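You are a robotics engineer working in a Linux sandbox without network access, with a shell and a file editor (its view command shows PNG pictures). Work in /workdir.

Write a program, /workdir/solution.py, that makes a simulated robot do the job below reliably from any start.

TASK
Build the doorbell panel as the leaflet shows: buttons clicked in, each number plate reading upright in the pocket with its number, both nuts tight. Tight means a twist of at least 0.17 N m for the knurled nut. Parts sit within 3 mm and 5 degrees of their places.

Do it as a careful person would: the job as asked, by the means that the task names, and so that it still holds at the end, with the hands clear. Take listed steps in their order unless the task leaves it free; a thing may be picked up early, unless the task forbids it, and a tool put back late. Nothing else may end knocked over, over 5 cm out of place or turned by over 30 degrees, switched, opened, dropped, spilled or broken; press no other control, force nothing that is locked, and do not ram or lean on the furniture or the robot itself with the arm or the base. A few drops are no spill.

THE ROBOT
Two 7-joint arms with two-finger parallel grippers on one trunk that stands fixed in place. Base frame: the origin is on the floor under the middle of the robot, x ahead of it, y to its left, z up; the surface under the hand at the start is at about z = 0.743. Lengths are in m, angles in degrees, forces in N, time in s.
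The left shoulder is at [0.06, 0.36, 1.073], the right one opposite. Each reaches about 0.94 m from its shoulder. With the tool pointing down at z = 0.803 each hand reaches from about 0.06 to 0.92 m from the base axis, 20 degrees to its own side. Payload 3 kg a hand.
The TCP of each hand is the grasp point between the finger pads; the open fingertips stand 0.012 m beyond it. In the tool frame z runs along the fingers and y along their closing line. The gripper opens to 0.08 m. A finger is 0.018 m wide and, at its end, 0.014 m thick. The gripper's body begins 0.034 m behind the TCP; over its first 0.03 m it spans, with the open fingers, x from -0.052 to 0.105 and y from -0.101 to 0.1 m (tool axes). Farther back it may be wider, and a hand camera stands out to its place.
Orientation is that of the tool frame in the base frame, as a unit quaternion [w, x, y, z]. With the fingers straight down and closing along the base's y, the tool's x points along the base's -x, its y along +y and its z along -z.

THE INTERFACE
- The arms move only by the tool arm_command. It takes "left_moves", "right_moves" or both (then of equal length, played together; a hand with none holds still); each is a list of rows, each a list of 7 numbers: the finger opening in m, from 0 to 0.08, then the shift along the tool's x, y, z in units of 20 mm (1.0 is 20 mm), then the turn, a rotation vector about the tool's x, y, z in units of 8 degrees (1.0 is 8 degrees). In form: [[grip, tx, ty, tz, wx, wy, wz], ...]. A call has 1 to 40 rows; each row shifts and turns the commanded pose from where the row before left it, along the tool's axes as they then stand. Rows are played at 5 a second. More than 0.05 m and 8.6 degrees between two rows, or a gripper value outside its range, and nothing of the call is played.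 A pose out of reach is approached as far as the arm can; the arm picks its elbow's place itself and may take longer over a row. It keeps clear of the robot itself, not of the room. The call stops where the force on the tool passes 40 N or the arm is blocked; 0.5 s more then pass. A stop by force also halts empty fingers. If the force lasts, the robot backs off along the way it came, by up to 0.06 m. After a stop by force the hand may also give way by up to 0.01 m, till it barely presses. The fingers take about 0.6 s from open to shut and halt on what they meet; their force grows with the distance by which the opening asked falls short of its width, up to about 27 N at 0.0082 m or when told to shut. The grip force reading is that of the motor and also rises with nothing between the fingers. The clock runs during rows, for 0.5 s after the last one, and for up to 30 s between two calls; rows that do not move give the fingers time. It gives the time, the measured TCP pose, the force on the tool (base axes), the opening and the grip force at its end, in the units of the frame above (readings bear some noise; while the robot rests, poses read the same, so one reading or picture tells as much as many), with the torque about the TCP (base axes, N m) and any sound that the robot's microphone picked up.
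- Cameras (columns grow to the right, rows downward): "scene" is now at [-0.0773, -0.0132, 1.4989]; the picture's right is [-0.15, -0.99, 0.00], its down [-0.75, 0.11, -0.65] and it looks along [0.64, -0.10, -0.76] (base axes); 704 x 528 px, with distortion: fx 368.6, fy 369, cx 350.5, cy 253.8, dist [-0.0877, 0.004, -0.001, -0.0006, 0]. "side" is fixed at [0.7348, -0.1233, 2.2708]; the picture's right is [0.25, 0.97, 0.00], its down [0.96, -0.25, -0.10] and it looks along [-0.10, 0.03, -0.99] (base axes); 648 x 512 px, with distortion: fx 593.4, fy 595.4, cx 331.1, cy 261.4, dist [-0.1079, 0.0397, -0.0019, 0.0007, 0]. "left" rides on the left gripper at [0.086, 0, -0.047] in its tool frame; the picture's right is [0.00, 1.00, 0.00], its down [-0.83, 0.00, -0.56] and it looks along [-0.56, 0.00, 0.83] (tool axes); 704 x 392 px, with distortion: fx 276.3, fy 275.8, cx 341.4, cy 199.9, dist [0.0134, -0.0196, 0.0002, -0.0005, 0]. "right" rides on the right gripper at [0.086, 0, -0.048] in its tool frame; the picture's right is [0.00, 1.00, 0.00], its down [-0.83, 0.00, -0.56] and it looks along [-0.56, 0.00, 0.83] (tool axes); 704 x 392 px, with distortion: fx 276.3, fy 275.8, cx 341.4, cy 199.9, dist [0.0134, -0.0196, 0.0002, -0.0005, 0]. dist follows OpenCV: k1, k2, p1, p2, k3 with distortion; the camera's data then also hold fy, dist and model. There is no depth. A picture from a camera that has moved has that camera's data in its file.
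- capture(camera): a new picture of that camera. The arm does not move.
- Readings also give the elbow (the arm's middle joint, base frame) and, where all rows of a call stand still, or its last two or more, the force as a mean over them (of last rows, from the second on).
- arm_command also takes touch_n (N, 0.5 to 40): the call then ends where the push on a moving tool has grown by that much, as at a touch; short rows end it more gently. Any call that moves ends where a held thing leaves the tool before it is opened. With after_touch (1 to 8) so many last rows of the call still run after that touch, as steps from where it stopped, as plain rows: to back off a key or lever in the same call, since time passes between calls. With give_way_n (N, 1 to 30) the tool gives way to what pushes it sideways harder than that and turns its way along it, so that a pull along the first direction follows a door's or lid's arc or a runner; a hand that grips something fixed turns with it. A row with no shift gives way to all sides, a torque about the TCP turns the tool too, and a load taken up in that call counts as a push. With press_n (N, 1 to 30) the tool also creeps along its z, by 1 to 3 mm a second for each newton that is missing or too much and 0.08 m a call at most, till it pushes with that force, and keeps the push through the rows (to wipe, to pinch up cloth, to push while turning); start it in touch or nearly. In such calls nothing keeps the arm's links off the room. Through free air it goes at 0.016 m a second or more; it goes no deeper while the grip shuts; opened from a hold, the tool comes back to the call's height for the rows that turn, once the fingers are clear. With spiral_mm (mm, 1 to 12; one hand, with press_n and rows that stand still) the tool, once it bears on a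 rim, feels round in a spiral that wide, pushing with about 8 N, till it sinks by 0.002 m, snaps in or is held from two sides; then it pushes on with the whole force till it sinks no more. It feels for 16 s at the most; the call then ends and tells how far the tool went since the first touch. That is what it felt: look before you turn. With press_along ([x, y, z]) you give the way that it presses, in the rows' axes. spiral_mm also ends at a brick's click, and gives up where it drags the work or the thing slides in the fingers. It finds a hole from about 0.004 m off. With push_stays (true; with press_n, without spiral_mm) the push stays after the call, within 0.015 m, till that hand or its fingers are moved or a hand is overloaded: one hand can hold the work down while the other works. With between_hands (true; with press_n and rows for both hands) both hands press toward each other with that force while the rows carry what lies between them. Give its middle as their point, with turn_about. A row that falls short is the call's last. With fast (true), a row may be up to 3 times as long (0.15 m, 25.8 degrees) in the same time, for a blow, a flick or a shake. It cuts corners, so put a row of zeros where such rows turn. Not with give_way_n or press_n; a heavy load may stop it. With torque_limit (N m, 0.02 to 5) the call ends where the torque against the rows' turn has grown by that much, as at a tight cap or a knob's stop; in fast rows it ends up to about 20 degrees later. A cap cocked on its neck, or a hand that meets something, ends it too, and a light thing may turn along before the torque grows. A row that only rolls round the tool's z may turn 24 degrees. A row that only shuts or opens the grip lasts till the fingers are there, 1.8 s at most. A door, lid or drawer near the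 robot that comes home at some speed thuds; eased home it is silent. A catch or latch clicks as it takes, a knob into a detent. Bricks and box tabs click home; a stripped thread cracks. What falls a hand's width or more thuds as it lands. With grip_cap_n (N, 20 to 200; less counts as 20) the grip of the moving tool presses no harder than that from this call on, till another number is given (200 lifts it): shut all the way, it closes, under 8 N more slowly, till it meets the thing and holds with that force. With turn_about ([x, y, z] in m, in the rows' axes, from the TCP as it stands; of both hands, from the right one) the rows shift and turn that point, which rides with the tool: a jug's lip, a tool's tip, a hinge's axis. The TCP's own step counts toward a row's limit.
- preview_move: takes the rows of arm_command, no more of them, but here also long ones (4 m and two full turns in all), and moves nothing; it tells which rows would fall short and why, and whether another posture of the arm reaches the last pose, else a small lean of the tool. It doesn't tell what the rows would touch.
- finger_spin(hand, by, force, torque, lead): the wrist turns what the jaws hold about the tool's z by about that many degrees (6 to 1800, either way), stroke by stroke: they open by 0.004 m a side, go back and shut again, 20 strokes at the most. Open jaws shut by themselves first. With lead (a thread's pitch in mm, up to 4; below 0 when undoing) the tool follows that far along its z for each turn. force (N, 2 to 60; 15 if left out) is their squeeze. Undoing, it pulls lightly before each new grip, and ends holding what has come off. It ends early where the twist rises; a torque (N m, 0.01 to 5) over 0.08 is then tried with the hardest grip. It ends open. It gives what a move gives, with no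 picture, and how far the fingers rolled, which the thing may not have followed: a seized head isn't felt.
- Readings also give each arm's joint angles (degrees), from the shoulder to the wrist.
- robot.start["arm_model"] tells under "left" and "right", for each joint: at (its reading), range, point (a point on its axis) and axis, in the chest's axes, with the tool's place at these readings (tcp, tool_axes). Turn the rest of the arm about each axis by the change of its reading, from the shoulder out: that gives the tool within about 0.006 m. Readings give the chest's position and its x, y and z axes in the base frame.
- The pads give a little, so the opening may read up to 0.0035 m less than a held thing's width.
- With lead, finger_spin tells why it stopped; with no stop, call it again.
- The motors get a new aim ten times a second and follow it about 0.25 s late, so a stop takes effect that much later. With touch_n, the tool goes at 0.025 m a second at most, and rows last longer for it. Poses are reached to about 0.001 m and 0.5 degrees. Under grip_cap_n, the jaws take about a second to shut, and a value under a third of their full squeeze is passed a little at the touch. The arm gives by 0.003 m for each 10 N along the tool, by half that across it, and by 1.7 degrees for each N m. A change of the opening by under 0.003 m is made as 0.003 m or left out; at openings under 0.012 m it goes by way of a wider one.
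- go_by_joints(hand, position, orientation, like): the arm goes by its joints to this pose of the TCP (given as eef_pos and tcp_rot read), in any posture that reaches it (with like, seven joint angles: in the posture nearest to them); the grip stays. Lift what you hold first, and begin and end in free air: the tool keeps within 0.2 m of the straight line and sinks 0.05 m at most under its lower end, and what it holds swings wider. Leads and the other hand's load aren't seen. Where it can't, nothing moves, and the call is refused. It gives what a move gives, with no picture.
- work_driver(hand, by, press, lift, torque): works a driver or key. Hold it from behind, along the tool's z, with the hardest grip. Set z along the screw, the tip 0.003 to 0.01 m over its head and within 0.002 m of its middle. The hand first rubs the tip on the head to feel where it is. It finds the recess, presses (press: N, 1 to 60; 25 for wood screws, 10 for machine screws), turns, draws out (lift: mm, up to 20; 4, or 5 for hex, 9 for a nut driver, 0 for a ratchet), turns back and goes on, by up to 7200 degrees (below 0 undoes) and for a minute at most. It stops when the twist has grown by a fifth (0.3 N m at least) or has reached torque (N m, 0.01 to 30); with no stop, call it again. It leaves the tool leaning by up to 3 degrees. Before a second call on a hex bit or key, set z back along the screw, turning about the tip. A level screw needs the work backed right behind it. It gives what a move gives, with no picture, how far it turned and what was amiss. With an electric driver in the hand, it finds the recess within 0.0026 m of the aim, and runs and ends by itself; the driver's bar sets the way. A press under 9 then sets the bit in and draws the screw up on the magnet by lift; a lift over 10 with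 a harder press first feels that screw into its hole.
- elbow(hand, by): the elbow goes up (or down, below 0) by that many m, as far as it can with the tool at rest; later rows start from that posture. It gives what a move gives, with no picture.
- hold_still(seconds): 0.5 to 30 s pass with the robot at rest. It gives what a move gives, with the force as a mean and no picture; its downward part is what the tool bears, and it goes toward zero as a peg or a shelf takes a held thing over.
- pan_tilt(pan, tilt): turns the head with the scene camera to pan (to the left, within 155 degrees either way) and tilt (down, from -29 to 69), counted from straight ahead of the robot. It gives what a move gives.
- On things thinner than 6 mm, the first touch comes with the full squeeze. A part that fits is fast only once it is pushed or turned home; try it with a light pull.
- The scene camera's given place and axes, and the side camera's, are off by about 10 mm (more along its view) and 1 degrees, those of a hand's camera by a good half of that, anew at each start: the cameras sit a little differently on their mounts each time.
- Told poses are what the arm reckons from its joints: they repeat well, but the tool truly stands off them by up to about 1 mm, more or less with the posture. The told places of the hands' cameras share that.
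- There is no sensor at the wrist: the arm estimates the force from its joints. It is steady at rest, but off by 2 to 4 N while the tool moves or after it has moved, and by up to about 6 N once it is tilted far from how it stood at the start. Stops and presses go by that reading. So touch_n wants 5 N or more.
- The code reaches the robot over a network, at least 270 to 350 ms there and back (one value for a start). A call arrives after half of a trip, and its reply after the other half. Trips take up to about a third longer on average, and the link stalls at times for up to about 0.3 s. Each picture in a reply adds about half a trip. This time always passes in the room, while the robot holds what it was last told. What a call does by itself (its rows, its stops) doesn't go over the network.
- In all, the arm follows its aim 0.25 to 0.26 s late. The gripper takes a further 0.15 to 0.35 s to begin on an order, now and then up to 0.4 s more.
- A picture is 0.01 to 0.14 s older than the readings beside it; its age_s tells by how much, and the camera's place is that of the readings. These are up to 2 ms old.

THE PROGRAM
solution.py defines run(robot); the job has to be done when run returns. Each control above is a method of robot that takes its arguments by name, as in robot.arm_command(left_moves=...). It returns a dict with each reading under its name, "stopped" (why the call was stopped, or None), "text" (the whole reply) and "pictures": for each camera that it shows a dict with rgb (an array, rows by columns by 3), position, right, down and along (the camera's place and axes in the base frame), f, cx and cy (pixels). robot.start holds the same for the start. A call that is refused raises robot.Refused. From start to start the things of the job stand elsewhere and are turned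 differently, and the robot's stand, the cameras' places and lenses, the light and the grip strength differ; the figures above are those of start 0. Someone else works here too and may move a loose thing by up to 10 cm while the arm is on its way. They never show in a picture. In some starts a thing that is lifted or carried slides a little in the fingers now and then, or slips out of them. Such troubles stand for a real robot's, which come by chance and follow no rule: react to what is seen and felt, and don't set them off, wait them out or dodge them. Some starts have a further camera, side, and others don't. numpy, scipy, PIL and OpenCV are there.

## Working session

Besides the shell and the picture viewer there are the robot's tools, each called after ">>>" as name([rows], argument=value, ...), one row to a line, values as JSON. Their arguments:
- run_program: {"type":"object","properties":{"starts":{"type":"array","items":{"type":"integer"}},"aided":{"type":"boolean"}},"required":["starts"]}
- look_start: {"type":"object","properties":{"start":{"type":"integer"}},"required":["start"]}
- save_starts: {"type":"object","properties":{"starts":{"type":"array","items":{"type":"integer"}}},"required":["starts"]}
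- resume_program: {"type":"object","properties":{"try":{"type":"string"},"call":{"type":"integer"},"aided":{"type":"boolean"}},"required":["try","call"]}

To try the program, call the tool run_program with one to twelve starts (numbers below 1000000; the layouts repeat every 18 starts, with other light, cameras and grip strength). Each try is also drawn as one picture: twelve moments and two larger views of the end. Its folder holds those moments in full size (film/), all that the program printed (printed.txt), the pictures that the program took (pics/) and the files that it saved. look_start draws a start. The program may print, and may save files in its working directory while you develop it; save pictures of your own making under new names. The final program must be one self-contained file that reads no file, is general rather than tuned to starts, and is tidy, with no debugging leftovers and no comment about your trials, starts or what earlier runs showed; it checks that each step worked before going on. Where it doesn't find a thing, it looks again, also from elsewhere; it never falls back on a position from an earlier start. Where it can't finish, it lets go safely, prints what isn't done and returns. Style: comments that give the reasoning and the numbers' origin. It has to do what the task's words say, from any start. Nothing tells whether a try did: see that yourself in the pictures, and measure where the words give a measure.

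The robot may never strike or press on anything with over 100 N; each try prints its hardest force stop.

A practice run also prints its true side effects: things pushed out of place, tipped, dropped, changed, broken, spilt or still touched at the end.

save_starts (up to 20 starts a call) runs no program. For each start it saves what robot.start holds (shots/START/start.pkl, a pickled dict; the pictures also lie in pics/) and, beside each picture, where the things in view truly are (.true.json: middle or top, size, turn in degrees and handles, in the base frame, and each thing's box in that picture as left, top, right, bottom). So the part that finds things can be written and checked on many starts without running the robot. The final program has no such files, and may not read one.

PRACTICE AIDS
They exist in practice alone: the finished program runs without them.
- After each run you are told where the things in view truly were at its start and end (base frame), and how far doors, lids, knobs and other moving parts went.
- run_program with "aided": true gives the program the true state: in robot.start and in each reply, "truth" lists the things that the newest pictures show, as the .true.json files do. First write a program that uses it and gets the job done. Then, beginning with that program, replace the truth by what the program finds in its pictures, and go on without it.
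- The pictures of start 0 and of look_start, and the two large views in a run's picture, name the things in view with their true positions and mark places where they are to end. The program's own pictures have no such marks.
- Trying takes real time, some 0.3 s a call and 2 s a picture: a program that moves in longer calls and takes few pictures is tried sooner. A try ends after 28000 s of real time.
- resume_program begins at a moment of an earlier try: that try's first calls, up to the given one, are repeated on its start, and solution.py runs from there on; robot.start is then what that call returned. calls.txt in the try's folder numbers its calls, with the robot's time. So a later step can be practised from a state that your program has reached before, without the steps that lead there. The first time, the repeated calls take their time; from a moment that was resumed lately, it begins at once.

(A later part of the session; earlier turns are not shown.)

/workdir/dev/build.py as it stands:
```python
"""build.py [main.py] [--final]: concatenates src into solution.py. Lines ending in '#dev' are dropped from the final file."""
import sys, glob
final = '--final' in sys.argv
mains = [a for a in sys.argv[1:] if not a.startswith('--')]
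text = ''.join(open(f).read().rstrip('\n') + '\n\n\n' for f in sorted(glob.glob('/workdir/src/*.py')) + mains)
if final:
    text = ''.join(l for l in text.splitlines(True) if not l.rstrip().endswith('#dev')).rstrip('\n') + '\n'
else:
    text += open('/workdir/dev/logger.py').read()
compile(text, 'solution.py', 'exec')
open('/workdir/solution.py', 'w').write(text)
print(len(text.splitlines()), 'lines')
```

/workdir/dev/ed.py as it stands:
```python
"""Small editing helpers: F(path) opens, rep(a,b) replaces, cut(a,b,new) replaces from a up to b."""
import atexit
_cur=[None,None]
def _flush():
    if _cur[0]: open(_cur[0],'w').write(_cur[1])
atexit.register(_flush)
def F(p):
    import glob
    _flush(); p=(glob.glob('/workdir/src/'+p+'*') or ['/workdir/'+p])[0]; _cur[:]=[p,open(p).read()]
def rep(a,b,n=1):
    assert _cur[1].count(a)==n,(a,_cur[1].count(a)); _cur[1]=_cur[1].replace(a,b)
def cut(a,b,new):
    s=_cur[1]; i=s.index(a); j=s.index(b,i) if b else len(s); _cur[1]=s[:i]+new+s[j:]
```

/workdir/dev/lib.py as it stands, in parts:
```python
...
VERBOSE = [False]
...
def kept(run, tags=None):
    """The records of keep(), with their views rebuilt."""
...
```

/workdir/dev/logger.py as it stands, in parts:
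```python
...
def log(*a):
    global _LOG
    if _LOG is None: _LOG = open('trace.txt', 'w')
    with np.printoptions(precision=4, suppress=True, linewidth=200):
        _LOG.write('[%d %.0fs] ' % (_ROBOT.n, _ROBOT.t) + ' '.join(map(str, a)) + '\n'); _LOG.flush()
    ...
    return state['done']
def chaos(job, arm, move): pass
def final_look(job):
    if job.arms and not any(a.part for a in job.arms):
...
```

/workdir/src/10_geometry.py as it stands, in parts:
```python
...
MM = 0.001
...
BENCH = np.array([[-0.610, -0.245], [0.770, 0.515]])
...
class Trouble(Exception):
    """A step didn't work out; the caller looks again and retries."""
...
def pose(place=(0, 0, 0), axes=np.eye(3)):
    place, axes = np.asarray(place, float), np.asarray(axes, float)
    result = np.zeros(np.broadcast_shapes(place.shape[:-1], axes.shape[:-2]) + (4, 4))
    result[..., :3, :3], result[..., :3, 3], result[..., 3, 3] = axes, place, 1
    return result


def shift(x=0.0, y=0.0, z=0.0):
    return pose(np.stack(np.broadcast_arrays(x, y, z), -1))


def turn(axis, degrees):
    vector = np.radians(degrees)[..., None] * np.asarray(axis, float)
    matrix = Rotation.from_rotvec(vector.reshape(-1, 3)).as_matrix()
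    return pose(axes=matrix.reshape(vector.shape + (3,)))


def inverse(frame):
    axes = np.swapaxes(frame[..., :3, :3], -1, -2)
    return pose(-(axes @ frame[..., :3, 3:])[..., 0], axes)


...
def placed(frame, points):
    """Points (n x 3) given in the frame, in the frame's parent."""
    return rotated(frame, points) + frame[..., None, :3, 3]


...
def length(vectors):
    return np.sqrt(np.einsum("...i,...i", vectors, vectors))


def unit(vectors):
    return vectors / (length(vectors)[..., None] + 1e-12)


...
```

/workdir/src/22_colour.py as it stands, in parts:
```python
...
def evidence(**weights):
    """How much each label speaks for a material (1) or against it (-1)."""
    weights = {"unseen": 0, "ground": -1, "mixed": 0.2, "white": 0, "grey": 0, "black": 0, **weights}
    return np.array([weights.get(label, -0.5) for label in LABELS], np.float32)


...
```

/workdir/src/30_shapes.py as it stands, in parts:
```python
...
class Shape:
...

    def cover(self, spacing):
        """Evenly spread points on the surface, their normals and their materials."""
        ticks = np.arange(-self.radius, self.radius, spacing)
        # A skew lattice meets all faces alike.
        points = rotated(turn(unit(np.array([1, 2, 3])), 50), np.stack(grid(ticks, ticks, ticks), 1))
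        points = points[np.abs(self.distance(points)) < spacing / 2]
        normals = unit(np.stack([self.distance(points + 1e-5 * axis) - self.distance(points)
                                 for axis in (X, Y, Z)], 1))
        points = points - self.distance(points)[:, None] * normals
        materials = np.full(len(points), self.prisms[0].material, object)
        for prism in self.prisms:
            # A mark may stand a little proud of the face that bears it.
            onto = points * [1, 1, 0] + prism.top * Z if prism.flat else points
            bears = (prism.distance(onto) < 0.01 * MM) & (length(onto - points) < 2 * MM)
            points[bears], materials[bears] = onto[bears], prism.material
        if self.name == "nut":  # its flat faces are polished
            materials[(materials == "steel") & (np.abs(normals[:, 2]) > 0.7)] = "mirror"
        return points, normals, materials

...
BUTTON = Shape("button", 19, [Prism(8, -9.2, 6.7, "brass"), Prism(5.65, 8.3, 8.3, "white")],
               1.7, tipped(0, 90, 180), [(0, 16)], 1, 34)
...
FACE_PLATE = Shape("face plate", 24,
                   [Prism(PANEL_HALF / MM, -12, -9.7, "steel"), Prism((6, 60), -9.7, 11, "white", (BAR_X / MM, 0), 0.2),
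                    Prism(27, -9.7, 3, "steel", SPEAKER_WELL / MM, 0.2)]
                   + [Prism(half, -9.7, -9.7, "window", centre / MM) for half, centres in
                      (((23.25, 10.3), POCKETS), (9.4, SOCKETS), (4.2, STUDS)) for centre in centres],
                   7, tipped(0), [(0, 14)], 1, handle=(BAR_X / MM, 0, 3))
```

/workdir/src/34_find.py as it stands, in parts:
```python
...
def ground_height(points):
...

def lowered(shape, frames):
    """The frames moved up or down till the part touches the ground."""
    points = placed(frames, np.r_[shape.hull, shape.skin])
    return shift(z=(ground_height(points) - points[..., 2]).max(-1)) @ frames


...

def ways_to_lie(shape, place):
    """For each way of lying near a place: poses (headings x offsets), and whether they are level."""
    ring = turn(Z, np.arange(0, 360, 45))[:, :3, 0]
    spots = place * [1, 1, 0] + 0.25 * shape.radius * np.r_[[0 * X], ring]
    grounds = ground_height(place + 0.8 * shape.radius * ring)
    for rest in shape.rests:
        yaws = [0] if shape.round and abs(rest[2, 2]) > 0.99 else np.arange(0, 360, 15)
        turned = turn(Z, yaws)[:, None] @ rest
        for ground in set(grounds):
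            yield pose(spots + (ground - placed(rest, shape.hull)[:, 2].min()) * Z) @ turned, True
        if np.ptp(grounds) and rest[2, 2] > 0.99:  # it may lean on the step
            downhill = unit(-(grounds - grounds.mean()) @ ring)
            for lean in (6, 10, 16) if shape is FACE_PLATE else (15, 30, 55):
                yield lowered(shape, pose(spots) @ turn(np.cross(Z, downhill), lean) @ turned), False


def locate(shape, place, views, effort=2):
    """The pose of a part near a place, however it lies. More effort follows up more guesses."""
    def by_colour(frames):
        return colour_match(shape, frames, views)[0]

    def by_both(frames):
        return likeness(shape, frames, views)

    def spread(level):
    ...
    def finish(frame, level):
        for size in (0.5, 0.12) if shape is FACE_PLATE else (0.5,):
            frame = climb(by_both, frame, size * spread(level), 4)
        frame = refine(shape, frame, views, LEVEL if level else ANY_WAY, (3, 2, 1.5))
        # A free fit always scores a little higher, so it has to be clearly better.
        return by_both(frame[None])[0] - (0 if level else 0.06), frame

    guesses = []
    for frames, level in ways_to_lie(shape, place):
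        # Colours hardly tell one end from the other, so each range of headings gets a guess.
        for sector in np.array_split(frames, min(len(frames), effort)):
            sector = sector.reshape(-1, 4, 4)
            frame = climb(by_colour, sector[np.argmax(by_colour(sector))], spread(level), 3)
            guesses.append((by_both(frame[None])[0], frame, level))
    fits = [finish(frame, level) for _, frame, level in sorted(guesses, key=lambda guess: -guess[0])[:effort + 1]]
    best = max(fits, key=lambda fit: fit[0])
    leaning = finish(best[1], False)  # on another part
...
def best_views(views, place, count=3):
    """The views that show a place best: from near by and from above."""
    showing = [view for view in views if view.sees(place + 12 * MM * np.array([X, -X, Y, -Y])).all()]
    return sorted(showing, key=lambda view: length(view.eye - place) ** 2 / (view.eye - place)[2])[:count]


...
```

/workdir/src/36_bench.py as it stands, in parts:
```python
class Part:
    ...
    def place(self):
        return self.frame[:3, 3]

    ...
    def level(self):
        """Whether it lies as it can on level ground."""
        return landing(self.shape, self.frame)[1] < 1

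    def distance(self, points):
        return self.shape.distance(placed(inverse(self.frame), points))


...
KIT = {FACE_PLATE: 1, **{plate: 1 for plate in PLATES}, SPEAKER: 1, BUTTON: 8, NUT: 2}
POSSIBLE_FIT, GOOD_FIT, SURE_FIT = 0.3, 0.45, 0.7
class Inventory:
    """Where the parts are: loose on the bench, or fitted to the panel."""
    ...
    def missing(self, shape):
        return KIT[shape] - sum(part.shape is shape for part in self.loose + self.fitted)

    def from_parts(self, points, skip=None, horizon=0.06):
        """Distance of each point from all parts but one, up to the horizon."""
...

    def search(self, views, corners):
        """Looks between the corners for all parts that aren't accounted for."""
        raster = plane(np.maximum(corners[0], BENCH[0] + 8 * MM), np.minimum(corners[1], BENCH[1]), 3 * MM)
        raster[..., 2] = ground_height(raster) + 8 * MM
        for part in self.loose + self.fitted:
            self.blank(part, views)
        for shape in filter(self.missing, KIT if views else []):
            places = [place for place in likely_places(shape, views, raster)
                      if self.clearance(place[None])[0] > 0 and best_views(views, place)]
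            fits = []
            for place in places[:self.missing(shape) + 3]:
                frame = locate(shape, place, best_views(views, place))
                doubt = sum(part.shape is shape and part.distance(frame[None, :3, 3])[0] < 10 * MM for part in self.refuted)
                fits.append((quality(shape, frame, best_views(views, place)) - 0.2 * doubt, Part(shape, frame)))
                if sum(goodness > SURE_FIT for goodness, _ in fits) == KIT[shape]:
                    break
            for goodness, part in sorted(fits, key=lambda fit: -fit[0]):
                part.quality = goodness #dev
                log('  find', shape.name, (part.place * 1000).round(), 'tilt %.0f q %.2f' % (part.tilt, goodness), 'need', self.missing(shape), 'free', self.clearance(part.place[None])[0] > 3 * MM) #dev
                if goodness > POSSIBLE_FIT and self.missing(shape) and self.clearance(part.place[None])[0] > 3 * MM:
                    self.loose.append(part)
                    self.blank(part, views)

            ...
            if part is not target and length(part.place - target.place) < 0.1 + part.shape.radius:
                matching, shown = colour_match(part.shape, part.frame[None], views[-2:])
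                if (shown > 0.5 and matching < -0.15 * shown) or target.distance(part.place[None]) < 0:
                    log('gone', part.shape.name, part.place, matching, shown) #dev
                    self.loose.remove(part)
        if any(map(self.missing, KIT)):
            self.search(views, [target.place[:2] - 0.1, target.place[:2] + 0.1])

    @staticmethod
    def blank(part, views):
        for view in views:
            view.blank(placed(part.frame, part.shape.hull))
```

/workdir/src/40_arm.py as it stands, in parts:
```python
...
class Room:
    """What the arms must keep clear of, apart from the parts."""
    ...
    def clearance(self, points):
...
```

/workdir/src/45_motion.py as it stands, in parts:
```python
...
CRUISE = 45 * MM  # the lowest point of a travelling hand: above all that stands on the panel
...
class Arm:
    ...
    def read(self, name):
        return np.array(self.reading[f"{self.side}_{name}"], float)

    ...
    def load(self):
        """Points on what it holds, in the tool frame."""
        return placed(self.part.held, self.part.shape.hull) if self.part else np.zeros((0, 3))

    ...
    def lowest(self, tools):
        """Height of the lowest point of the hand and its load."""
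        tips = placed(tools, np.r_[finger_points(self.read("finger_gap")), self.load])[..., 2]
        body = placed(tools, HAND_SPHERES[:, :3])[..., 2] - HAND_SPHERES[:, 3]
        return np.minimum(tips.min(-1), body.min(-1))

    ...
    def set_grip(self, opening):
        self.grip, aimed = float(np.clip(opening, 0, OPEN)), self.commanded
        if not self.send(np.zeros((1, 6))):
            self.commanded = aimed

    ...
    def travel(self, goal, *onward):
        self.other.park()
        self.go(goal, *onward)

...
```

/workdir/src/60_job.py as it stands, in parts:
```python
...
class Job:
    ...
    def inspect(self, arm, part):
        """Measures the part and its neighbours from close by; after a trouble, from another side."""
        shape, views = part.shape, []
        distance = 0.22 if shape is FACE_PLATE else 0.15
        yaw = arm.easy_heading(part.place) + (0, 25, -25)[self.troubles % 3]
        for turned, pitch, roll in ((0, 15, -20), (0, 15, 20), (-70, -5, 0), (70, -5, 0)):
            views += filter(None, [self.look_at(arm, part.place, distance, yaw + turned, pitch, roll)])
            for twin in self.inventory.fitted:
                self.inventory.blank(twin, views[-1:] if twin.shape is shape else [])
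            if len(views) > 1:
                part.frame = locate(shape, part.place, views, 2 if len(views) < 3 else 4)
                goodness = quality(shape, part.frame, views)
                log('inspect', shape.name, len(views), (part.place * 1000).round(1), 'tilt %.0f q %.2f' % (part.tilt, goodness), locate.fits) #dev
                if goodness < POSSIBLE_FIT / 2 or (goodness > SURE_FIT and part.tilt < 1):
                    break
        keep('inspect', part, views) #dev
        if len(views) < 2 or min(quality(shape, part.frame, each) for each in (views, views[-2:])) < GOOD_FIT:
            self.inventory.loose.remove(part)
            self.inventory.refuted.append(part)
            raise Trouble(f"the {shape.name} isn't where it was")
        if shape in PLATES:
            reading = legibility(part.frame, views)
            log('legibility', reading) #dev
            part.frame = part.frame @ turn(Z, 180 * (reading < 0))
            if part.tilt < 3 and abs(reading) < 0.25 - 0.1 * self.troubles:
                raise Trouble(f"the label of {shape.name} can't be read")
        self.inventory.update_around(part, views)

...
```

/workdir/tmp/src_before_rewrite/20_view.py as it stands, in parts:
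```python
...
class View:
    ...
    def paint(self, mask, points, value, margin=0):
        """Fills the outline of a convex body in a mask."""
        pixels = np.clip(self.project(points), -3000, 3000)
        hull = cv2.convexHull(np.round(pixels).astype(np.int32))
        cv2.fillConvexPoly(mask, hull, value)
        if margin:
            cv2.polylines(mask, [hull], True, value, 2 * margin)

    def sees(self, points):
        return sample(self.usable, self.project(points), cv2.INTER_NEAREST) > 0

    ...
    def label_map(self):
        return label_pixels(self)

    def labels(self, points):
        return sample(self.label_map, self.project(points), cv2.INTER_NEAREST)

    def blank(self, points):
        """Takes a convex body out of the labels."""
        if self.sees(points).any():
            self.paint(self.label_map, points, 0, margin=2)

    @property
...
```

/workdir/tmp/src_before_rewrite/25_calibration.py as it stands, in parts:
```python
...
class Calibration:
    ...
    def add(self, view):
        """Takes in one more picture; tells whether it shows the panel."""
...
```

```bash
cd /workdir && cp -r src tmp/src_before_terrain && (time python3 dev/t_find.py > tmp/find_before.txt) 2>&1 | grep real; cat tmp/find_before.txt | cut -c1-200
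```

```text
real	1m33.255s
010_start0 t 1.3 6.1 leaflet (array([-0.009,  0.22 ]), 8) missing [] worst q [(0.65, 'plate 8'), (0.71, 'button')]
     plate 4 [0.1 0.4 1. ] tilt 180/180 dyaw -180 leg 0.00
011_start1 t 1.3 6.7 leaflet (array([-0.049,  0.237]), -10) missing [] worst q [(0.59, 'nut'), (0.75, 'button')]
011_start2 t 1.3 6.3 leaflet (array([0.049, 0.218]), -2) missing [] worst q [(0.67, 'button'), (0.73, 'button')]
011_start3 t 1.3 6.6 leaflet (array([-0.068,  0.202]), 7) missing [] worst q [(0.58, 'nut'), (0.62, 'button')]
     plate 1 [ 1.2 -0.7  0.3] tilt 100/101 dyaw 180 leg 0.00
011_start4 t 1.3 6.6 leaflet (array([-0.038,  0.241]), -6) missing [] worst q [(0.66, 'button'), (0.74, 'button')]
011_start6 t 1.3 6.9 leaflet (array([0.063, 0.185]), 0) missing [] worst q [(0.44, 'nut'), (0.71, 'button')]
011_start7 t 1.3 5.8 leaflet (array([0.099, 0.219]), -1) missing [] worst q [(0.74, 'nut'), (0.75, 'plate 8')]
     button [ 0.6 -1.1  2.3] tilt 0/0 dyaw 0 leg 0.00
     button [-0.8 -0.1  2.5] tilt 0/0 dyaw 0 leg 0.00
011_start8 t 1.3 5.8 leaflet (array([0.105, 0.226]), 16) missing [] worst q [(0.72, 'plate 4'), (0.73, 'plate 8')]
011_start9 t 1.3 6.6 leaflet (array([-0.029,  0.238]), -7) missing [] worst q [(0.65, 'nut'), (0.7, 'button')]
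011_start10 t 1.3 5.9 leaflet (array([0.104, 0.207]), 6) missing [] worst q [(0.63, 'button'), (0.67, 'button')]
     button [ 0.8 -0.8 -0.7] tilt 180/90 dyaw 0 leg 0.00
011_start11 t 1.3 6.3 leaflet (array([0.124, 0.214]), 16) missing [] worst q [(0.6, 'button'), (0.7, 'button')]
011_start14 t 1.3 5.8 leaflet (array([0.012, 0.201]), 3) missing [] worst q [(0.74, 'button'), (0.74, 'nut')]
011_start16 t 1.3 7.3 leaflet (array([-0.035,  0.216]), -11) missing [] worst q [(0.37, 'nut'), (0.7, 'button')]
     button [-0.1 -0.3  0.3] tilt 5/0 dyaw 0 leg 0.00
009_start13 t 1.4 6.9 leaflet (array([-0.122,  0.184]), -6) missing [] worst q [(0.72, 'plate 4'), (0.73, 'button')]
     plate 1 [-0.5  0.5 -0. ] tilt 35/30 dyaw 0 leg -0.62
     plate 4 [ 0.8 -0.1 -0.1] tilt 0/0 dyaw -3 leg -0.59
     plate 6 [1.1 0.8 2.6] tilt 23/16 dyaw -1 leg -0.51
     button [-0.1  0.4  1.1] tilt 6/0 dyaw 0 leg 0.00
```

```bash
cd /workdir && cat > tmp/e.py <<'EOF'
exec(open('/workdir/dev/ed.py').read())
F('20')
rep('''    def blank(self, points):
        """Takes a convex body out of the labels."""
        if self.sees(points).any():
            self.paint(self.label_map, points, 0, margin=2)
''','''    def blank(self, part):
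        """Takes a part's own colours out of the labels. What lies on it in other colours stays."""
        outline = np.zeros_like(self.usable)
        corners = placed(part.frame, part.shape.hull)
        if self.sees(corners).any():
            self.paint(outline, corners, 1, margin=2)
            self.label_map[(outline > 0) & (part.shape.evidence.max(0) > 0)[self.label_map]] = 0
''')
F('30')
rep('''    def cover(self, spacing):''','''    def relief(self, points):
        """The height of the upright part's top at each point; -1 beside it and in its windows."""
        heights = np.full(points.shape[:-1], -1.0)
        for prism in self.prisms:
            over = prism.distance(points * [1, 1, 0] + prism.top * Z) <= 0
            heights[over] = -1 if prism.material == "window" else prism.top
        return heights

    def cover(self, spacing):''')
F('34')
rep('''def lowered(shape, frames):
    """The frames moved up or down till the part touches the ground."""
    points = placed(frames, np.r_[shape.hull, shape.skin])
    return shift(z=(ground_height(points) - points[..., 2]).max(-1)) @ frames''','''def lowered(shape, frames, surface=ground_height):
    """The frames moved up or down till the part touches the surface."""
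    points = placed(frames, np.r_[shape.hull, shape.skin])
    return shift(z=(surface(points) - points[..., 2]).max(-1)) @ frames''')
cut('def ways_to_lie','def locate','''def ways_to_lie(shape, place, surface):
    """For each way of lying near a place: poses (by heading first), and whether they are level."""
    ring = turn(Z, np.arange(0, 360, 45))[:, :3, 0]
    spots = place * [1, 1, 0] + 0.25 * shape.radius * np.r_[[0 * X], ring]
    grounds = surface(place + shape.radius * np.array([0.8 * ring, 0.4 * ring]))
    for rest in shape.rests:
        yaws = [0] if shape.round and abs(rest[2, 2]) > 0.99 else np.arange(0, 360, 15)
        turned = turn(Z, yaws)[:, None] @ rest
        for ground in np.unique(grounds):
            yield pose(spots + (ground - placed(rest, shape.hull)[:, 2].min()) * Z) @ turned, True
        if np.ptp(grounds):  # it may lean on the step
            leans, downhill = ((15, 30, 55) if rest[2, 2] > 0.99 else (20,)), ring
            if shape is FACE_PLATE:
                leans, downhill = (6, 10, 16), unit(-(grounds[:1] - grounds[0].mean()) @ ring)
            for lean in leans:
                tipping = turn(np.cross(Z, downhill), lean)[:, None]
                yield lowered(shape, pose(spots) @ tipping @ turned[:, None], surface), False


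''')
rep('def locate(shape, place, views, effort=2):','def locate(shape, place, views, surface, effort=2):')
rep('in ways_to_lie(shape, place):','in ways_to_lie(shape, place, surface):')
F('36')
rep('''    def search(self, views, corners):''','''    def surface(self, points, skip=None):
        """The height of what a thing would lie on at each point: the ground or an upright part."""
        heights = ground_height(points)
        for part in self.loose + self.fitted:
            near = length(points[..., :2] - part.place[:2]) < part.shape.radius
            if part is not skip and part.tilt < 3 and near.any():
                tops = part.place[2] + part.shape.relief(placed(inverse(part.frame), points[near]))
                heights[near] = np.maximum(heights[near], tops)
        return heights

    def search(self, views, corners):''')
rep('''        raster[..., 2] = ground_height(raster) + 8 * MM
        for part in self.loose + self.fitted:
            self.blank(part, views)
''','''        raster[..., 2] = self.surface(raster) + 8 * MM
        for view, part in itertools.product(views, self.loose + self.fitted):
            view.blank(part)
''')
rep('locate(shape, place, best_views(views, place))','locate(shape, place, best_views(views, place), self.surface)')
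rep('''                if goodness > POSSIBLE_FIT and self.missing(shape) and self.clearance(part.place[None])[0] > 3 * MM:
                    self.loose.append(part)
                    self.blank(part, views)''','''                free = self.room.clearance(part.place) > 0 and self.from_parts(part.place[None]) > 3 * MM
                if goodness > POSSIBLE_FIT and self.missing(shape) and free:
                    self.loose.append(part)
                    for view in views:
                        view.blank(part)''')
cut('''
    @staticmethod
    def blank''',None,'')
F('60')
rep('''            for twin in self.inventory.fitted:
                self.inventory.blank(twin, views[-1:] if twin.shape is shape else [])
            if len(views) > 1:
                part.frame = locate(shape, part.place, views, 2 if len(views) < 3 else 4)''','''            for view, other in itertools.product(views[-1:], self.inventory.fitted):
                view.blank(other)
            if len(views) > 1:
                part.frame = locate(shape, part.place, views, surface, 2 if len(views) < 3 else 4)''')
rep('''        shape, views = part.shape, []
''','''        shape, views, surface = part.shape, [], functools.partial(self.inventory.surface, skip=part)
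''')
EOF
python3 tmp/e.py && (time python3 dev/t_find.py > tmp/find_after.txt) 2>&1 | tail -5; cat tmp/find_after.txt | cut -c1-200
```

```text
real	2m27.280s
user	2m54.800s
sys	0m2.961s
010_start0 t 1.5 8.3 leaflet (array([-0.009,  0.22 ]), 8) missing [] worst q [(0.66, 'plate 8'), (0.72, 'button')]
     plate 4 [0.1 0.4 1. ] tilt 180/180 dyaw -180 leg 0.00
011_start1 t 1.3 12.5 leaflet (array([-0.057,  0.238]), -10) missing [] worst q [(0.53, 'nut'), (0.75, 'button')]
011_start2 t 1.4 8.9 leaflet (array([0.057, 0.218]), -2) missing [] worst q [(0.67, 'button'), (0.73, 'button')]
011_start3 t 1.3 12.8 leaflet (array([-0.055,  0.203]), 7) missing [] worst q [(0.46, 'nut'), (0.61, 'button')]
     plate 1 [ 1.2 -0.7  0.3] tilt 100/101 dyaw 180 leg 0.00
     plate 6 [-0.   0.8 -7.2] tilt 180/19 dyaw 2 leg 0.00
011_start4 t 1.3 10.9 leaflet (array([-0.03 ,  0.241]), -6) missing [] worst q [(0.67, 'button'), (0.74, 'button')]
011_start6 t 1.4 11.7 leaflet (array([0.059, 0.184]), 0) missing [] worst q [(0.44, 'nut'), (0.71, 'button')]
011_start7 t 1.3 8.8 leaflet (array([0.098, 0.219]), -2) missing [] worst q [(0.73, 'nut'), (0.74, 'plate 8')]
     button [ 0.6 -1.1  2.3] tilt 0/0 dyaw 0 leg 0.00
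     button [-0.8 -0.1  2.5] tilt 0/0 dyaw 0 leg 0.00
011_start8 t 1.4 8.6 leaflet (array([0.104, 0.224]), 15) missing [] worst q [(0.71, 'plate 4'), (0.73, 'plate 8')]
011_start9 t 1.4 11.5 leaflet (array([-0.029,  0.238]), -7) missing [] worst q [(0.67, 'nut'), (0.71, 'button')]
011_start10 t 1.5 7.7 leaflet (array([0.096, 0.206]), 6) missing [] worst q [(0.65, 'button'), (0.67, 'button')]
     button [ 0.9 -0.7 -0.7] tilt 180/90 dyaw 0 leg 0.00
011_start11 t 1.4 8.8 leaflet (array([0.124, 0.214]), 16) missing [] worst q [(0.61, 'button'), (0.71, 'button')]
011_start14 t 1.4 8.7 leaflet (array([0.003, 0.201]), 3) missing [] worst q [(0.74, 'button'), (0.74, 'nut')]
011_start16 t 1.4 12.0 leaflet (array([-0.047,  0.219]), -10) missing [] worst q [(0.34, 'nut'), (0.7, 'button')]
     button [-0.2 -0.6  0.7] tilt 5/0 dyaw 0 leg 0.00
009_start13 t 1.5 12.1 leaflet (array([-0.122,  0.184]), -6) missing [] worst q [(0.7, 'button'), (0.72, 'plate 4')]
     plate 1 [-0.8  0.3  0.8] tilt 36/30 dyaw 1 leg 0.65
```

```bash
cd /workdir && cat >> dev/lib.py <<'EOF'
def inventory_at(run, step):
    st = pickle.load(open(f'/workdir/runs/{run}/state_{step}.pkl', 'rb')); SH = {s.name: s for s in KIT}
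    room = Room(); room.leaflet = st['leaflet']; inv = Inventory(room)
    inv.loose, inv.fitted = ([Part(SH[n], f) for n, f, _ in st[k]] for k in ('loose', 'fitted')); return inv
EOF
cat > tmp/a.py <<'EOF'
exec(open('/workdir/dev/lib.py').read())
VERBOSE[0]=True
K = kept('025_start22', ['hunt'])
for k in K[1:4]+K[7:9]+K[13:15]:
    inv = inventory_at('025_start22', 8); inv.loose=[p for p in inv.loose if p.shape is not BUTTON]
    t=time.time(); inv.search(k['views'], BENCH); print(k['n'], time.time()-t, [(p.place,p.tilt) for p in inv.loose if p.shape is BUTTON], getattr(locate,'fits',None))
EOF
python3 tmp/a.py; grep -n "button" runs/025_start22/*.txt | tail -5 | cut -c1-300; python3 - <<'EOF'
import pickle
exec(open('/workdir/dev/lib.py').read())
K = kept('025_start22', ['hunt'])
print(K[1]['views'][0].truth)
EOF
```

```text
  find button [-215. -136.  -19.] tilt 90 q 0.77 need 1 free True
  find button [ 43. -57.   9.] tilt 145 q -0.48 need 0 free True
262 1.2932720184326172 [(array([-0.215, -0.136, -0.019]), np.float64(89.99996730544274))] [(0.04, 42), (0.24, 145), (-0.05, 90), (0.22, 143)]
  find button [ 39. -50.  13.] tilt 142 q -0.71 need 1 free True
268 0.6128487586975098 [] [(-0.01, 39), (0.38, 142), (0.01, 33), (0.28, 147)]
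  find button [-215. -138.  -19.] tilt 90 q 0.74 need 1 free True
  find button [ 48. -58.   7.] tilt 27 q -0.70 need 0 free True
274 1.2486631870269775 [(array([-0.215, -0.138, -0.019]), np.float64(90.00000984786601))] [(0.39, 27), (0.4, 27), (0.25, 149), (0.29, 23)]
  find button [-215. -138.  -19.] tilt 90 q 0.77 need 1 free True
  find button [ 41. -56.   7.] tilt 35 q -0.63 need 0 free True
302 1.2255189418792725 [(array([-0.215, -0.138, -0.019]), np.float64(90.0000136826314))] [(0.09, 53), (0.19, 35), (-0.09, 90), (0.16, 35)]
  find button [-214. -138.  -19.] tilt 90 q 0.76 need 1 free True
  find button [ -7. 445. -32.] tilt 180 q -0.20 need 0 free True
308 0.8361577987670898 [(array([-0.214, -0.138, -0.019]), np.float64(89.99997348420995))] [(0.18, 90), (0.14, 0), (0.19, 180), (0.15, 169)]
  find button [-215. -138.  -19.] tilt 90 q 0.79 need 1 free True
  find button [ 40. -59.   6.] tilt 132 q -0.44 need 0 free True
340 1.4304554462432861 [(array([-0.215, -0.138, -0.019]), np.float64(90.00001534254858))] [(-0.07, 132), (-0.18, 48), (-0.28, 36), (-0.1, 135)]
  find button [ 40. -51.  13.] tilt 35 q -0.64 need 1 free True
346 0.656968355178833 [] [(0.08, 42), (0.05, 149), (-0.09, 90), (0.14, 35)]
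runs/025_start22/trace.txt:330:[320 636s]   find button [ 51. -52.   1.] tilt 180 q -0.46 need 1 free False
runs/025_start22/trace.txt:342:[340 672s]   find button [ 42. -55.   2.] tilt 48 q -0.44 need 1 free False
runs/025_start22/trace.txt:346:[346 681s]   find button [ 36. -49.   7.] tilt 180 q -0.51 need 1 free True
runs/025_start22/trace.txt:352:[354 698s]   find button [ 51. -55.   2.] tilt 90 q -0.56 need 1 free False
runs/025_start22/trace.txt:356:[360 710s]   find button [ 48. -53.   7.] tilt 13 q -0.77 need 1 free True
[{'name': 'round speaker', 'centre': [0.618, 0.205, 0.783], 'size': [0.046, 0.046, 0.016], 'yaw': -156.0, 'tilt': 0, 'foot_top_z': [0.775, 0.791]}, {'name': 'number plate', 'centre': [0.65, -0.095, 0.759], 'size': [0.048, 0.022, 0.016], 'yaw': 79.0, 'tilt': 0, 'foot_top_z': [0.751, 0.767]}, {'name': 'number plate', 'centre': [0.695, -0.269, 0.759], 'size': [0.048, 0.022, 0.016], 'yaw': -170.0, 'tilt': 0, 'foot_top_z': [0.751, 0.767]}, {'name': 'number plate', 'centre': [0.721, -0.188, 0.759], 'size': [0.048, 0.022, 0.016], 'yaw': 29.0, 'tilt': 0, 'foot_top_z': [0.751, 0.767]}, {'name': 'number plate', 'centre': [0.443, -0.182, 0.759], 'size': [0.048, 0.022, 0.016], 'yaw': 23.0, 'tilt': 0, 'foot_top_z': [0.751, 0.767]}, {'name': 'number plate', 'centre': [0.506, -0.295, 0.759], 'size': [0.048, 0.022, 0.016], 'yaw': -104.0, 'tilt': 0, 'foot_top_z': [0.751, 0.767]}, {'name': 'number plate', 'centre': [0.721, -0.073, 0.759], 'size': [0.048, 0.022, 0.016], 'yaw': 162.0, 'tilt': 0, 'foot_top_z': [0.751, 0.767]}, {'name': 'number plate', 'centre': [0.449, -0.292, 0.759], 'size': [0.048, 0.022, 0.016], 'yaw': 178.0, 'tilt': 0, 'foot_top_z': [0.751, 0.767]}, {'name': 'number plate', 'centre': [0.67, -0.361, 0.75], 'size': [0.048, 0.022, 0.016], 'yaw': -46.0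, 'tilt': 0, 'foot_top_z': [0.742, 0.758]}, {'name': 'face plate', 'centre': [0.465, 0.416, 0.763], 'size': [0.28, 0.16, 0.024], 'yaw': -87.0, 'tilt': 0, 'foot_top_z': [0.751, 0.775]}, {'name': 'bell button', 'centre': [0.53, 0.158, 0.785], 'size': [0.016, 0.016, 0.019], 'yaw': -168.0, 'tilt': 0, 'foot_top_z': [0.775, 0.794]}, {'name': 'bell button', 'centre': [0.607, 0.069, 0.785], 'size': [0.016, 0.016, 0.019], 'yaw': -70.0, 'tilt': 0, 'foot_top_z': [0.775, 0.794]}, {'name': 'bell button', 'centre': [0.566, 0.16, 0.785], 'size': [0.016, 0.016, 0.019], 'yaw': -82.0, 'tilt': 0, 'foot_top_z': [0.775, 0.794]}, {'name': 'bell button', 'centre': [0.638, 0.163, 0.785], 'size': [0.016, 0.016, 0.019], 'yaw': -1.0, 'tilt': 0, 'foot_top_z': [0.775, 0.794]}, {'name': 'bell button', 'centre': [0.643, 0.071, 0.785], 'size': [0.016, 0.016, 0.019], 'yaw': -148.0, 'tilt': 0, 'foot_top_z': [0.775, 0.794]}, {'name': 'bell button', 'centre': [0.571, 0.067, 0.785], 'size': [0.016, 0.016, 0.019], 'yaw': 76.0, 'tilt': 0, 'foot_top_z': [0.775, 0.794]}]
```

```bash
cd /workdir && cat > tmp/e.py <<'EOF'
exec(open('/workdir/dev/ed.py').read())
F('dev/logger.py')
rep('def chaos(job, arm, move): pass\n','''import os as _os, json as _json
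_CHAOS = _json.load(open('/workdir/tmp/chaos.json')) if _os.path.exists('/workdir/tmp/chaos.json') else {}
_DICE = np.random.default_rng(int(''.join(c for c in _os.getcwd() if c.isdigit()) or 0)); _TESTED = set()
def chaos(job, arm, move):
    """Practice only: lets go of a part over the panel, to test the recovery."""
    part = arm.part; kind = part.shape.name.split()[0]; step = len(job.inventory.fitted), part.shape.name
    if step in _TESTED or not move.direct: return
    _TESTED.add(step)
    if _DICE.random() >= _CHAOS.get(kind, 0): return
    spot = np.r_[_DICE.uniform(-1, 1, 2) * (0.13, 0.075), 0]
    if kind == 'button' and arm.side == 'left' and _DICE.random() < 0.3: spot += [p for p in job.inventory.loose if p.shape is FACE_PLATE][0].place * [1, 1, 0]
    if kind == 'face': spot = part.place * [1, 1, 0] * _DICE.uniform(*_CHAOS.get('share', (0.1, 0.9)))
    goal = pose(spot - part.place * [1, 1, 0]) @ arm.aimed; goal = shift(z=CRUISE - arm.lowest(goal)) @ goal
    try: arm.travel(goal)
    except Trouble: 
        if arm.part: return
        raise
    log('CHAOS', part.shape.name, spot); arm.part = None; arm.set_grip(arm.read("finger_gap") + 8 * MM)
    raise Trouble(f"the {part.shape.name} was let go")
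if _CHAOS:
    _fit = Job.fit
    def _going_on(job, shape, seat):
        try: _fit(job, shape, seat)
        except Trouble as t:
            log('CHAOS gave up', t); print('gave up', t)
            if shape is FACE_PLATE: raise
    Job.fit = _going_on
    STEPS = STEPS[:_CHAOS.get('steps', 20)]
''')
EOF
python3 tmp/e.py && echo '{"button":0.5,"plate":0.6,"steps":17}' > tmp/chaos.json && python3 dev/build.py
```

```text
2269 lines
```

>>> run_program(starts=[34,67,11,3], aided=true)

```text
start 34: the program ran to its end; ended at 1883 s after 817 calls; force stops 0; side effects: none; picture: runs/026_start34/film.png
truly, at the start (base frame, m): round speaker middle [0.531, -0.142, 0.756], turned -85.0 degrees; number plate middle [0.772, -0.308, 0.755], turned -99.0 degrees; number plate middle [0.647, -0.103, 0.756], turned 103.0 degrees; number plate middle [0.598, -0.298, 0.756], turned 24.0 degrees; number plate middle [0.601, -0.193, 0.756], turned 83.0 degrees; number plate middle [0.677, -0.178, 0.756], turned 125.0 degrees; number plate middle [0.73, -0.244, 0.756], turned 90.0 degrees; number plate middle [0.68, -0.315, 0.754], turned -129.0 degrees; number plate middle [0.8, -0.124, 0.756], turned -23.0 degrees; face plate middle [0.541, 0.398, 0.76], turned -85.0 degrees; bell button middle [0.648, 0.544, 0.757], turned 76.0 degrees; bell button middle [0.762, 0.487, 0.757], turned 39.0 degrees; bell button middle [0.717, 0.615, 0.748], turned 46.0 degrees; bell button middle [0.754, 0.58, 0.747], turned 2.0 degrees; bell button middle [0.706, 0.479, 0.757], turned 20.0 degrees; bell button middle [0.637, 0.472, 0.757], turned -101.0 degrees
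truly, at the end (base frame, m): round speaker middle [0.701, 0.192, 0.78], turned -53.0 degrees; number plate middle [0.726, 0.114, 0.78], turned -85.0 degrees; number plate middle [0.689, 0.111, 0.78], turned -85.0 degrees; number plate middle [0.654, 0.108, 0.78], turned -85.0 degrees; number plate middle [0.617, 0.105, 0.78], turned -85.0 degrees; number plate middle [0.733, 0.022, 0.78], turned -85.0 degrees; number plate middle [0.698, 0.019, 0.78], turned -85.0 degrees; number plate middle [0.661, 0.016, 0.78], turned -85.0 degrees; number plate middle [0.625, 0.013, 0.78], turned -85.0 degrees; face plate middle [0.541, 0.398, 0.76], turned -85.0 degrees; bell button middle [0.73, 0.059, 0.782], turned 40.0 degrees; bell button middle [0.614, 0.143, 0.782], turned 21.0 degrees; bell button middle [0.622, 0.05, 0.782], turned -58.0 degrees; bell button middle [0.658, 0.053, 0.782], turned -158.0 degrees; bell button middle [0.65, 0.146, 0.782], turned -16.0 degrees; bell button middle [0.722, 0.152, 0.782], turned -131.0 degrees
real 2209 cpu 171 sim 1883 calls 817

start 67: the program ran to its end; ended at 1715 s after 769 calls; force stops 2, the hardest at 49 N; side effects: none; picture: runs/026_start67/film.png
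truly, at the start (base frame, m): round speaker middle [0.265, -0.582, 0.753], turned 74.0 degrees; number plate middle [0.248, -0.892, 0.747], turned 162.0 degrees; number plate middle [0.316, -0.687, 0.753], turned 144.0 degrees; number plate middle [0.422, -0.827, 0.753], turned 84.0 degrees; number plate middle [0.19, -0.657, 0.753], turned 64.0 degrees; number plate middle [0.355, -0.756, 0.753], turned 104.0 degrees; number plate middle [0.174, -0.809, 0.75], turned 7.0 degrees; number plate middle [0.254, -0.738, 0.753], turned 108.0 degrees; number plate middle [0.301, -0.927, 0.75], turned -97.0 degrees; face plate middle [0.645, -0.254, 0.757], turned -133.0 degrees; bell button middle [0.787, -0.273, 0.754], turned -64.0 degrees; bell button middle [0.837, -0.217, 0.743], turned -43.0 degrees; bell button middle [0.783, -0.429, 0.754], turned 154.0 degrees; bell button middle [0.734, -0.377, 0.754], turned 20.0 degrees; bell button middle [0.837, -0.382, 0.754], turned -171.0 degrees; bell button middle [0.787, -0.322, 0.754], turned 131.0 degrees
truly, at the end (base frame, m): round speaker middle [0.598, -0.51, 0.777], turned 139.0 degrees; number plate middle [0.557, -0.581, 0.777], turned -133.0 degrees; number plate middle [0.683, -0.586, 0.744], turned -46.0 degrees; number plate middle [0.505, -0.532, 0.777], turned -133.0 degrees; number plate middle [0.478, -0.507, 0.777], turned -133.0 degrees; number plate middle [0.494, -0.65, 0.777], turned -133.0 degrees; number plate middle [0.468, -0.625, 0.777], turned -133.0 degrees; number plate middle [0.442, -0.6, 0.777], turned -133.0 degrees; number plate middle [0.414, -0.576, 0.777], turned -133.0 degrees; face plate middle [0.645, -0.254, 0.757], turned -133.0 degrees; bell button middle [0.52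, -0.622, 0.778], turned -104.0 degrees; bell button middle [0.467, -0.572, 0.778], turned 44.0 degrees; bell button middle [0.504, -0.48, 0.778], turned 173.0 degrees; bell button middle [0.531, -0.504, 0.778], turned 8.0 degrees; bell button middle [0.493, -0.597, 0.778], turned -167.0 degrees; bell button middle [0.585, -0.609, 0.753], turned -2.0 degrees
gave up there is no way to grasp the button
gave up there is no way to grasp the plate 2
real 1910 cpu 163 sim 1715 calls 769

start 11: the program ran to its end; ended at 1960 s after 891 calls; force stops 1, the hardest at 40 N; side effects: none; picture: runs/026_start11/film.png
truly, at the start (base frame, m): round speaker middle [0.417, -0.288, 0.752], turned -87.0 degrees; number plate middle [0.476, -0.521, 0.743], turned -95.0 degrees; number plate middle [0.525, -0.288, 0.752], turned -93.0 degrees; number plate middle [0.655, -0.391, 0.752], turned -29.0 degrees; number plate middle [0.446, -0.436, 0.752], turned 125.0 degrees; number plate middle [0.414, -0.524, 0.743], turned 45.0 degrees; number plate middle [0.607, -0.308, 0.752], turned 124.0 degrees; number plate middle [0.579, -0.395, 0.752], turned -85.0 degrees; number plate middle [0.586, -0.472, 0.752], turned -163.0 degrees; face plate middle [0.511, 0.254, 0.756], turned -96.0 degrees; bell button middle [0.619, 0.277, 0.754], turned -127.0 degrees; bell button middle [0.657, 0.356, 0.754], turned 119.0 degrees; bell button middle [0.727, 0.157, 0.754], turned 151.0 degrees; bell button middle [0.675, 0.224, 0.754], turned 2.0 degrees; bell button middle [0.725, 0.36, 0.754], turned -73.0 degrees; bell button middle [0.669, 0.269, 0.754], turned 147.0 degrees
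truly, at the end (base frame, m): round speaker middle [0.629, 0.021, 0.776], turned -63.0 degrees; number plate middle [0.638, -0.06, 0.776], turned -96.0 degrees; number plate middle [0.602, -0.056, 0.776], turned -96.0 degrees; number plate middle [0.567, -0.053, 0.776], turned -96.0 degrees; number plate middle [0.53, -0.049, 0.776], turned -96.0 degrees; number plate middle [0.629, -0.152, 0.776], turned -96.0 degrees; number plate middle [0.593, -0.149, 0.776], turned -96.0 degrees; number plate middle [0.558, -0.145, 0.776], turned -96.0 degrees; number plate middle [0.521, -0.142, 0.776], turned -96.0 degrees; face plate middle [0.511, 0.254, 0.756], turned -96.0 degrees; bell button middle [0.57, -0.015, 0.778], turned -131.0 degrees; bell button middle [0.597, -0.111, 0.778], turned 110.0 degrees; bell button middle [0.642, -0.022, 0.778], turned 151.0 degrees; bell button middle [0.606, -0.019, 0.778], turned 50.0 degrees; bell button middle [0.561, -0.108, 0.778], turned 95.0 degrees; bell button middle [0.535, -0.011, 0.778], turned 116.0 degrees
real 2207 cpu 184 sim 1960 calls 891

start 3: the program ran to its end; ended at 2546 s after 1148 calls; force stops 1, the hardest at 46 N; side effects: none; picture: runs/026_start3/film.png
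truly, at the start (base frame, m): round speaker middle [0.556, -0.555, 0.748], turned 11.0 degrees; number plate middle [0.736, -0.55, 0.75], turned 179.0 degrees; number plate middle [0.757, -0.326, 0.757], turned -67.0 degrees; number plate middle [0.518, -0.344, 0.757], turned 70.0 degrees; number plate middle [0.677, -0.446, 0.757], turned -132.0 degrees; number plate middle [0.615, -0.463, 0.757], turned 49.0 degrees; number plate middle [0.669, -0.524, 0.755], turned -56.0 degrees; number plate middle [0.589, -0.339, 0.757], turned -18.0 degrees; number plate middle [0.672, -0.385, 0.757], turned -152.0 degrees; face plate middle [0.627, 0.209, 0.761], turned -97.0 degrees; bell button middle [0.803, 0.229, 0.759], turned 165.0 degrees; bell button middle [0.739, 0.211, 0.759], turned -133.0 degrees; bell button middle [0.783, 0.415, 0.75], turned -114.0 degrees; bell button middle [0.806, 0.191, 0.759], turned 42.0 degrees; bell button middle [0.841, 0.193, 0.759], turned -88.0 degrees; bell button middle [0.766, 0.355, 0.748], turned 174.0 degrees
truly, at the end (base frame, m): round speaker middle [0.743, -0.025, 0.781], turned 61.0 degrees; number plate middle [0.752, -0.107, 0.781], turned -97.0 degrees; number plate middle [0.716, -0.102, 0.781], turned -97.0 degrees; number plate middle [0.679, -0.098, 0.781], turned -97.0 degrees; number plate middle [0.644, -0.094, 0.781], turned -97.0 degrees; number plate middle [0.741, -0.199, 0.781], turned -97.0 degrees; number plate middle [0.697, -0.233, 0.789], turned -123.0 degrees; number plate middle [0.67, -0.191, 0.781], turned -97.0 degrees; number plate middle [0.634, -0.187, 0.781], turned -97.0 degrees; face plate middle [0.627, 0.209, 0.761], turned -97.0 degrees; bell button middle [0.745, -0.161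, 0.783], turned 103.0 degrees; bell button middle [0.72, -0.065, 0.783], turned -79.0 degrees; bell button middle [0.638, -0.149, 0.783], turned 130.0 degrees; bell button middle [0.684, -0.061, 0.783], turned 18.0 degrees; bell button middle [0.648, -0.057, 0.783], turned -115.0 degrees; bell button middle [0.674, -0.153, 0.783], turned 165.0 degrees
gave up the plate 6 is nowhere to be seen
real 2886 cpu 238 sim 2546 calls 1115
```

```bash
cd /workdir && python3 dev/report.py 026 | cut -c1-2200
```

```text
026_start3 snaps 8  |1 CHAOS button [-0.1103  0.013@116 !button was let go@117 |2 CHAOS button [-0.0248 -0.012@157 !button was let go@158 |3 CHAOS button [-0.0939 -0.035@274 !button was let go@275 |6 CHAOS button [-0.0244 -0.068@399 !button was let go@400 !there is no way to grasp button@414 |7 CHAOS button [-0.0467 -0.055@526 !button was let go@527 |8 NOWAY here 0.042 there -1.00@614 |9 F40@672 |10 slip-1.0 sp1.5>-0.6 |11 P(0.7,0.6,-0.0) CHAOS plate 3 [0.0423 0.0601@750 !plate 3 was let go@751 slip-0.5 sp1.5>-0.5 |12 P(0.1,0.8,0.1) |14 CHAOS plate 6 [0.1009 0.0348@913 !plate 6 was let go@914 REFUSED go_by_joints it foun@925 REFUSED go_by_joints it foun@926 REFUSED go_by_joints it foun@926 look_at the left arm didn't @926 REFUSED go_by_joints it foun@927 REFUSED go_by_joints it foun@928 REFUSED go_by_joints it foun@928 look_at the left arm didn't @928 REFUSED go_by_joints it foun@929 REFUSED go_by_joints it foun@929 REFUSED go_by_joints it foun@929 look_at the left arm didn't @929 !plate 6 isn't where it was@929 REFUSED go_by_joints it foun@938 REFUSED go_by_joints it foun@938 REFUSED go_by_joints it foun@938 look_at the left arm didn't @938 REFUSED go_by_joints it foun@939 REFUSED go_by_joints it foun@939 REFUSED go_by_joints it foun@939 look_at the left arm didn't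 @939 REFUSED go_by_joints it foun@939 REFUSED go_by_joints it foun@939 REFUSED go_by_joints it foun@939 look_at the left arm didn't @939 REFUSED go_by_joints it foun@940 REFUSED go_by_joints it foun@940 REFUSED go_by_joints it foun@940 look_at the left arm didn't @940 !plate 6 isn't where it was@940 REFUSED go_by_joints it foun@949 REFUSED go_by_joints it foun@949 REFUSED go_by_joints it foun@949 look_at the left arm didn't @949 REFUSED go_by_joints it foun@950 REFUSED go_by_joints it foun@951 REFUSED go_by_joints it foun@951 look_at the left arm didn't @951 REFUSED go_by_joints it foun@952 REFUSED go_by_joints it foun@953 REFUSED go_by_joints it foun@953 look_at the left arm didn't @953 REFUSED go_by_joints it foun@954 REFUSED go_by_joints it foun@955 REFUSED go_by_joints it foun@955 look_at the left arm didn't @955 !plate 6 isn't where it was@955 CHAOS gave up the plate 6 is@1071
026_start11 snaps 8  |1 CHAOS button [0.0398 0.0601 @100 !button was let go@101 |3 CHAOS button [-0.0789 -0.048@179 !button was let go@180 |4 slip-0.5 F40@230 |5 CHAOS button [-0.0279 -0.042@264 !button was let go@265 !button slipped out of fingers@299 |6 CHAOS button [-0.1085 -0.060@375 !button was let go@376 |7 CHAOS button [ 0.0935 -0.009@411 !button was let go@412 !button has been moved@430 |8 CHAOS button [-0.0823 -0.045@489 !button was let go@490 |10 CHAOS plate 2 [-0.0661  0.00@548 !plate 2 was let go@549 |11 CHAOS plate 3 [0.0158 0.0214@605 !plate 3 was let go@606 |12 CHAOS plate 4 [-0.1233  0.02@664 !plate 4 was let go@665 |13 NOWAY here 0.022 there 0.004@717 !right arm finds no clear way@717 slip-0.5 |14 CHAOS plate 6 [-0.0335  0.05@763 !plate 6 was let go@764 |15 CHAOS plate 7 [-0.1013 -0.06@824 !plate 7 was let go@825 |16 CHAOS plate 8 [ 0.1213 -0.05@861 !plate 8 was let go@862
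026_start34 snaps 8  |4 CHAOS button [-0.0975  0.037@196 !button was let go@197 slip-1.0 |7 slip0.5 sp1.5>-1.1 |8 P(-0.2,0.3,-0.0) CHAOS button [-0.0199  0.015@343 !button was let go@344 |10 CHAOS plate 2 [ 0.074  -0.01@460 !plate 2 was let go@461 |11 NOWAY here 0.053 there -1.00@542 slip-1.5 sp1.5>-0.4 |12 P(-0.9,0.6,-0.0) CHAOS plate 4 [0.0767 0.0068@585 !plate 4 was let go@586 |13 CHAOS plate 5 [-0.0208 -0.01@665 !plate 5 was let go@666 !plate 5 has been moved@681 |14 NOWAY here 0.070 there -1.00@711 slip-1.5 |15 CHAOS plate 7 [-0.081  -0.03@753 !plate 7 was let go@754 slip0.5 sp1.5>-0.3 |16 P(-0.5,0.6,-0.0) slip0.0
026_start67 snaps 7  |-1 NOWAY here 0.019 there 0.043@49 look_at the left arm finds n@49 NOWAY here 0.019 there 0.041@49 look_at the left arm finds n@49 NOWAY here 0.019 there 0.015@49 look_at the left arm finds n@49 NOWAY here 0.019 there 0.024@49 look_at the left arm finds n@49 NOWAY here 0.019 there 0.041@49 look_at the left arm finds n@49 |1 F40@127 |5 CHAOS button [-0.0947  0.068@197 !button was let go@198 !there is no way to grasp button@212 !there is no way to grasp button@220 |6 !button has been moved@245 |7 CHAOS button [-0.0935 -0.061@313 !button was let go@314 |8 !there is no way to grasp button@347 !there is no way to grasp button@355 !there is no way to grasp button@363 !there is no way to grasp button@371 !there is no way to grasp button@379 !there is no way to grasp button@387 !there is no way to grasp button@395 !there is no way to grasp button@403 !there is no way to grasp button@411 CHAOS gave up there is no wa@411 |10 CHAOS plate 2 [-0.0916  0.06@461 !plate 2 was let go@462 !there is no way to grasp plate 2@472 !there is no way to grasp plate 2@476 !there is no way to grasp plate 2@480 !there is no way to grasp plate 2@484 !there is no way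 to grasp plate 2@488 !there is no way to grasp plate 2@492 !there is no way to grasp plate 2@496 !there is no way to grasp plate 2@500 CHAOS gave up there is no wa@500 |11 CHAOS plate 3 [-0.1242  0.01@510 !plate 3 was let go@511 |14 CHAOS plate 6 [-0.0712 -0.01@651 !plate 6 was let go@652 F40@666 !plate 6 slipped out of fingers@668 |16 CHAOS plate 8 [-0.0829 -0.01@739 !plate 8 was let go@740
```

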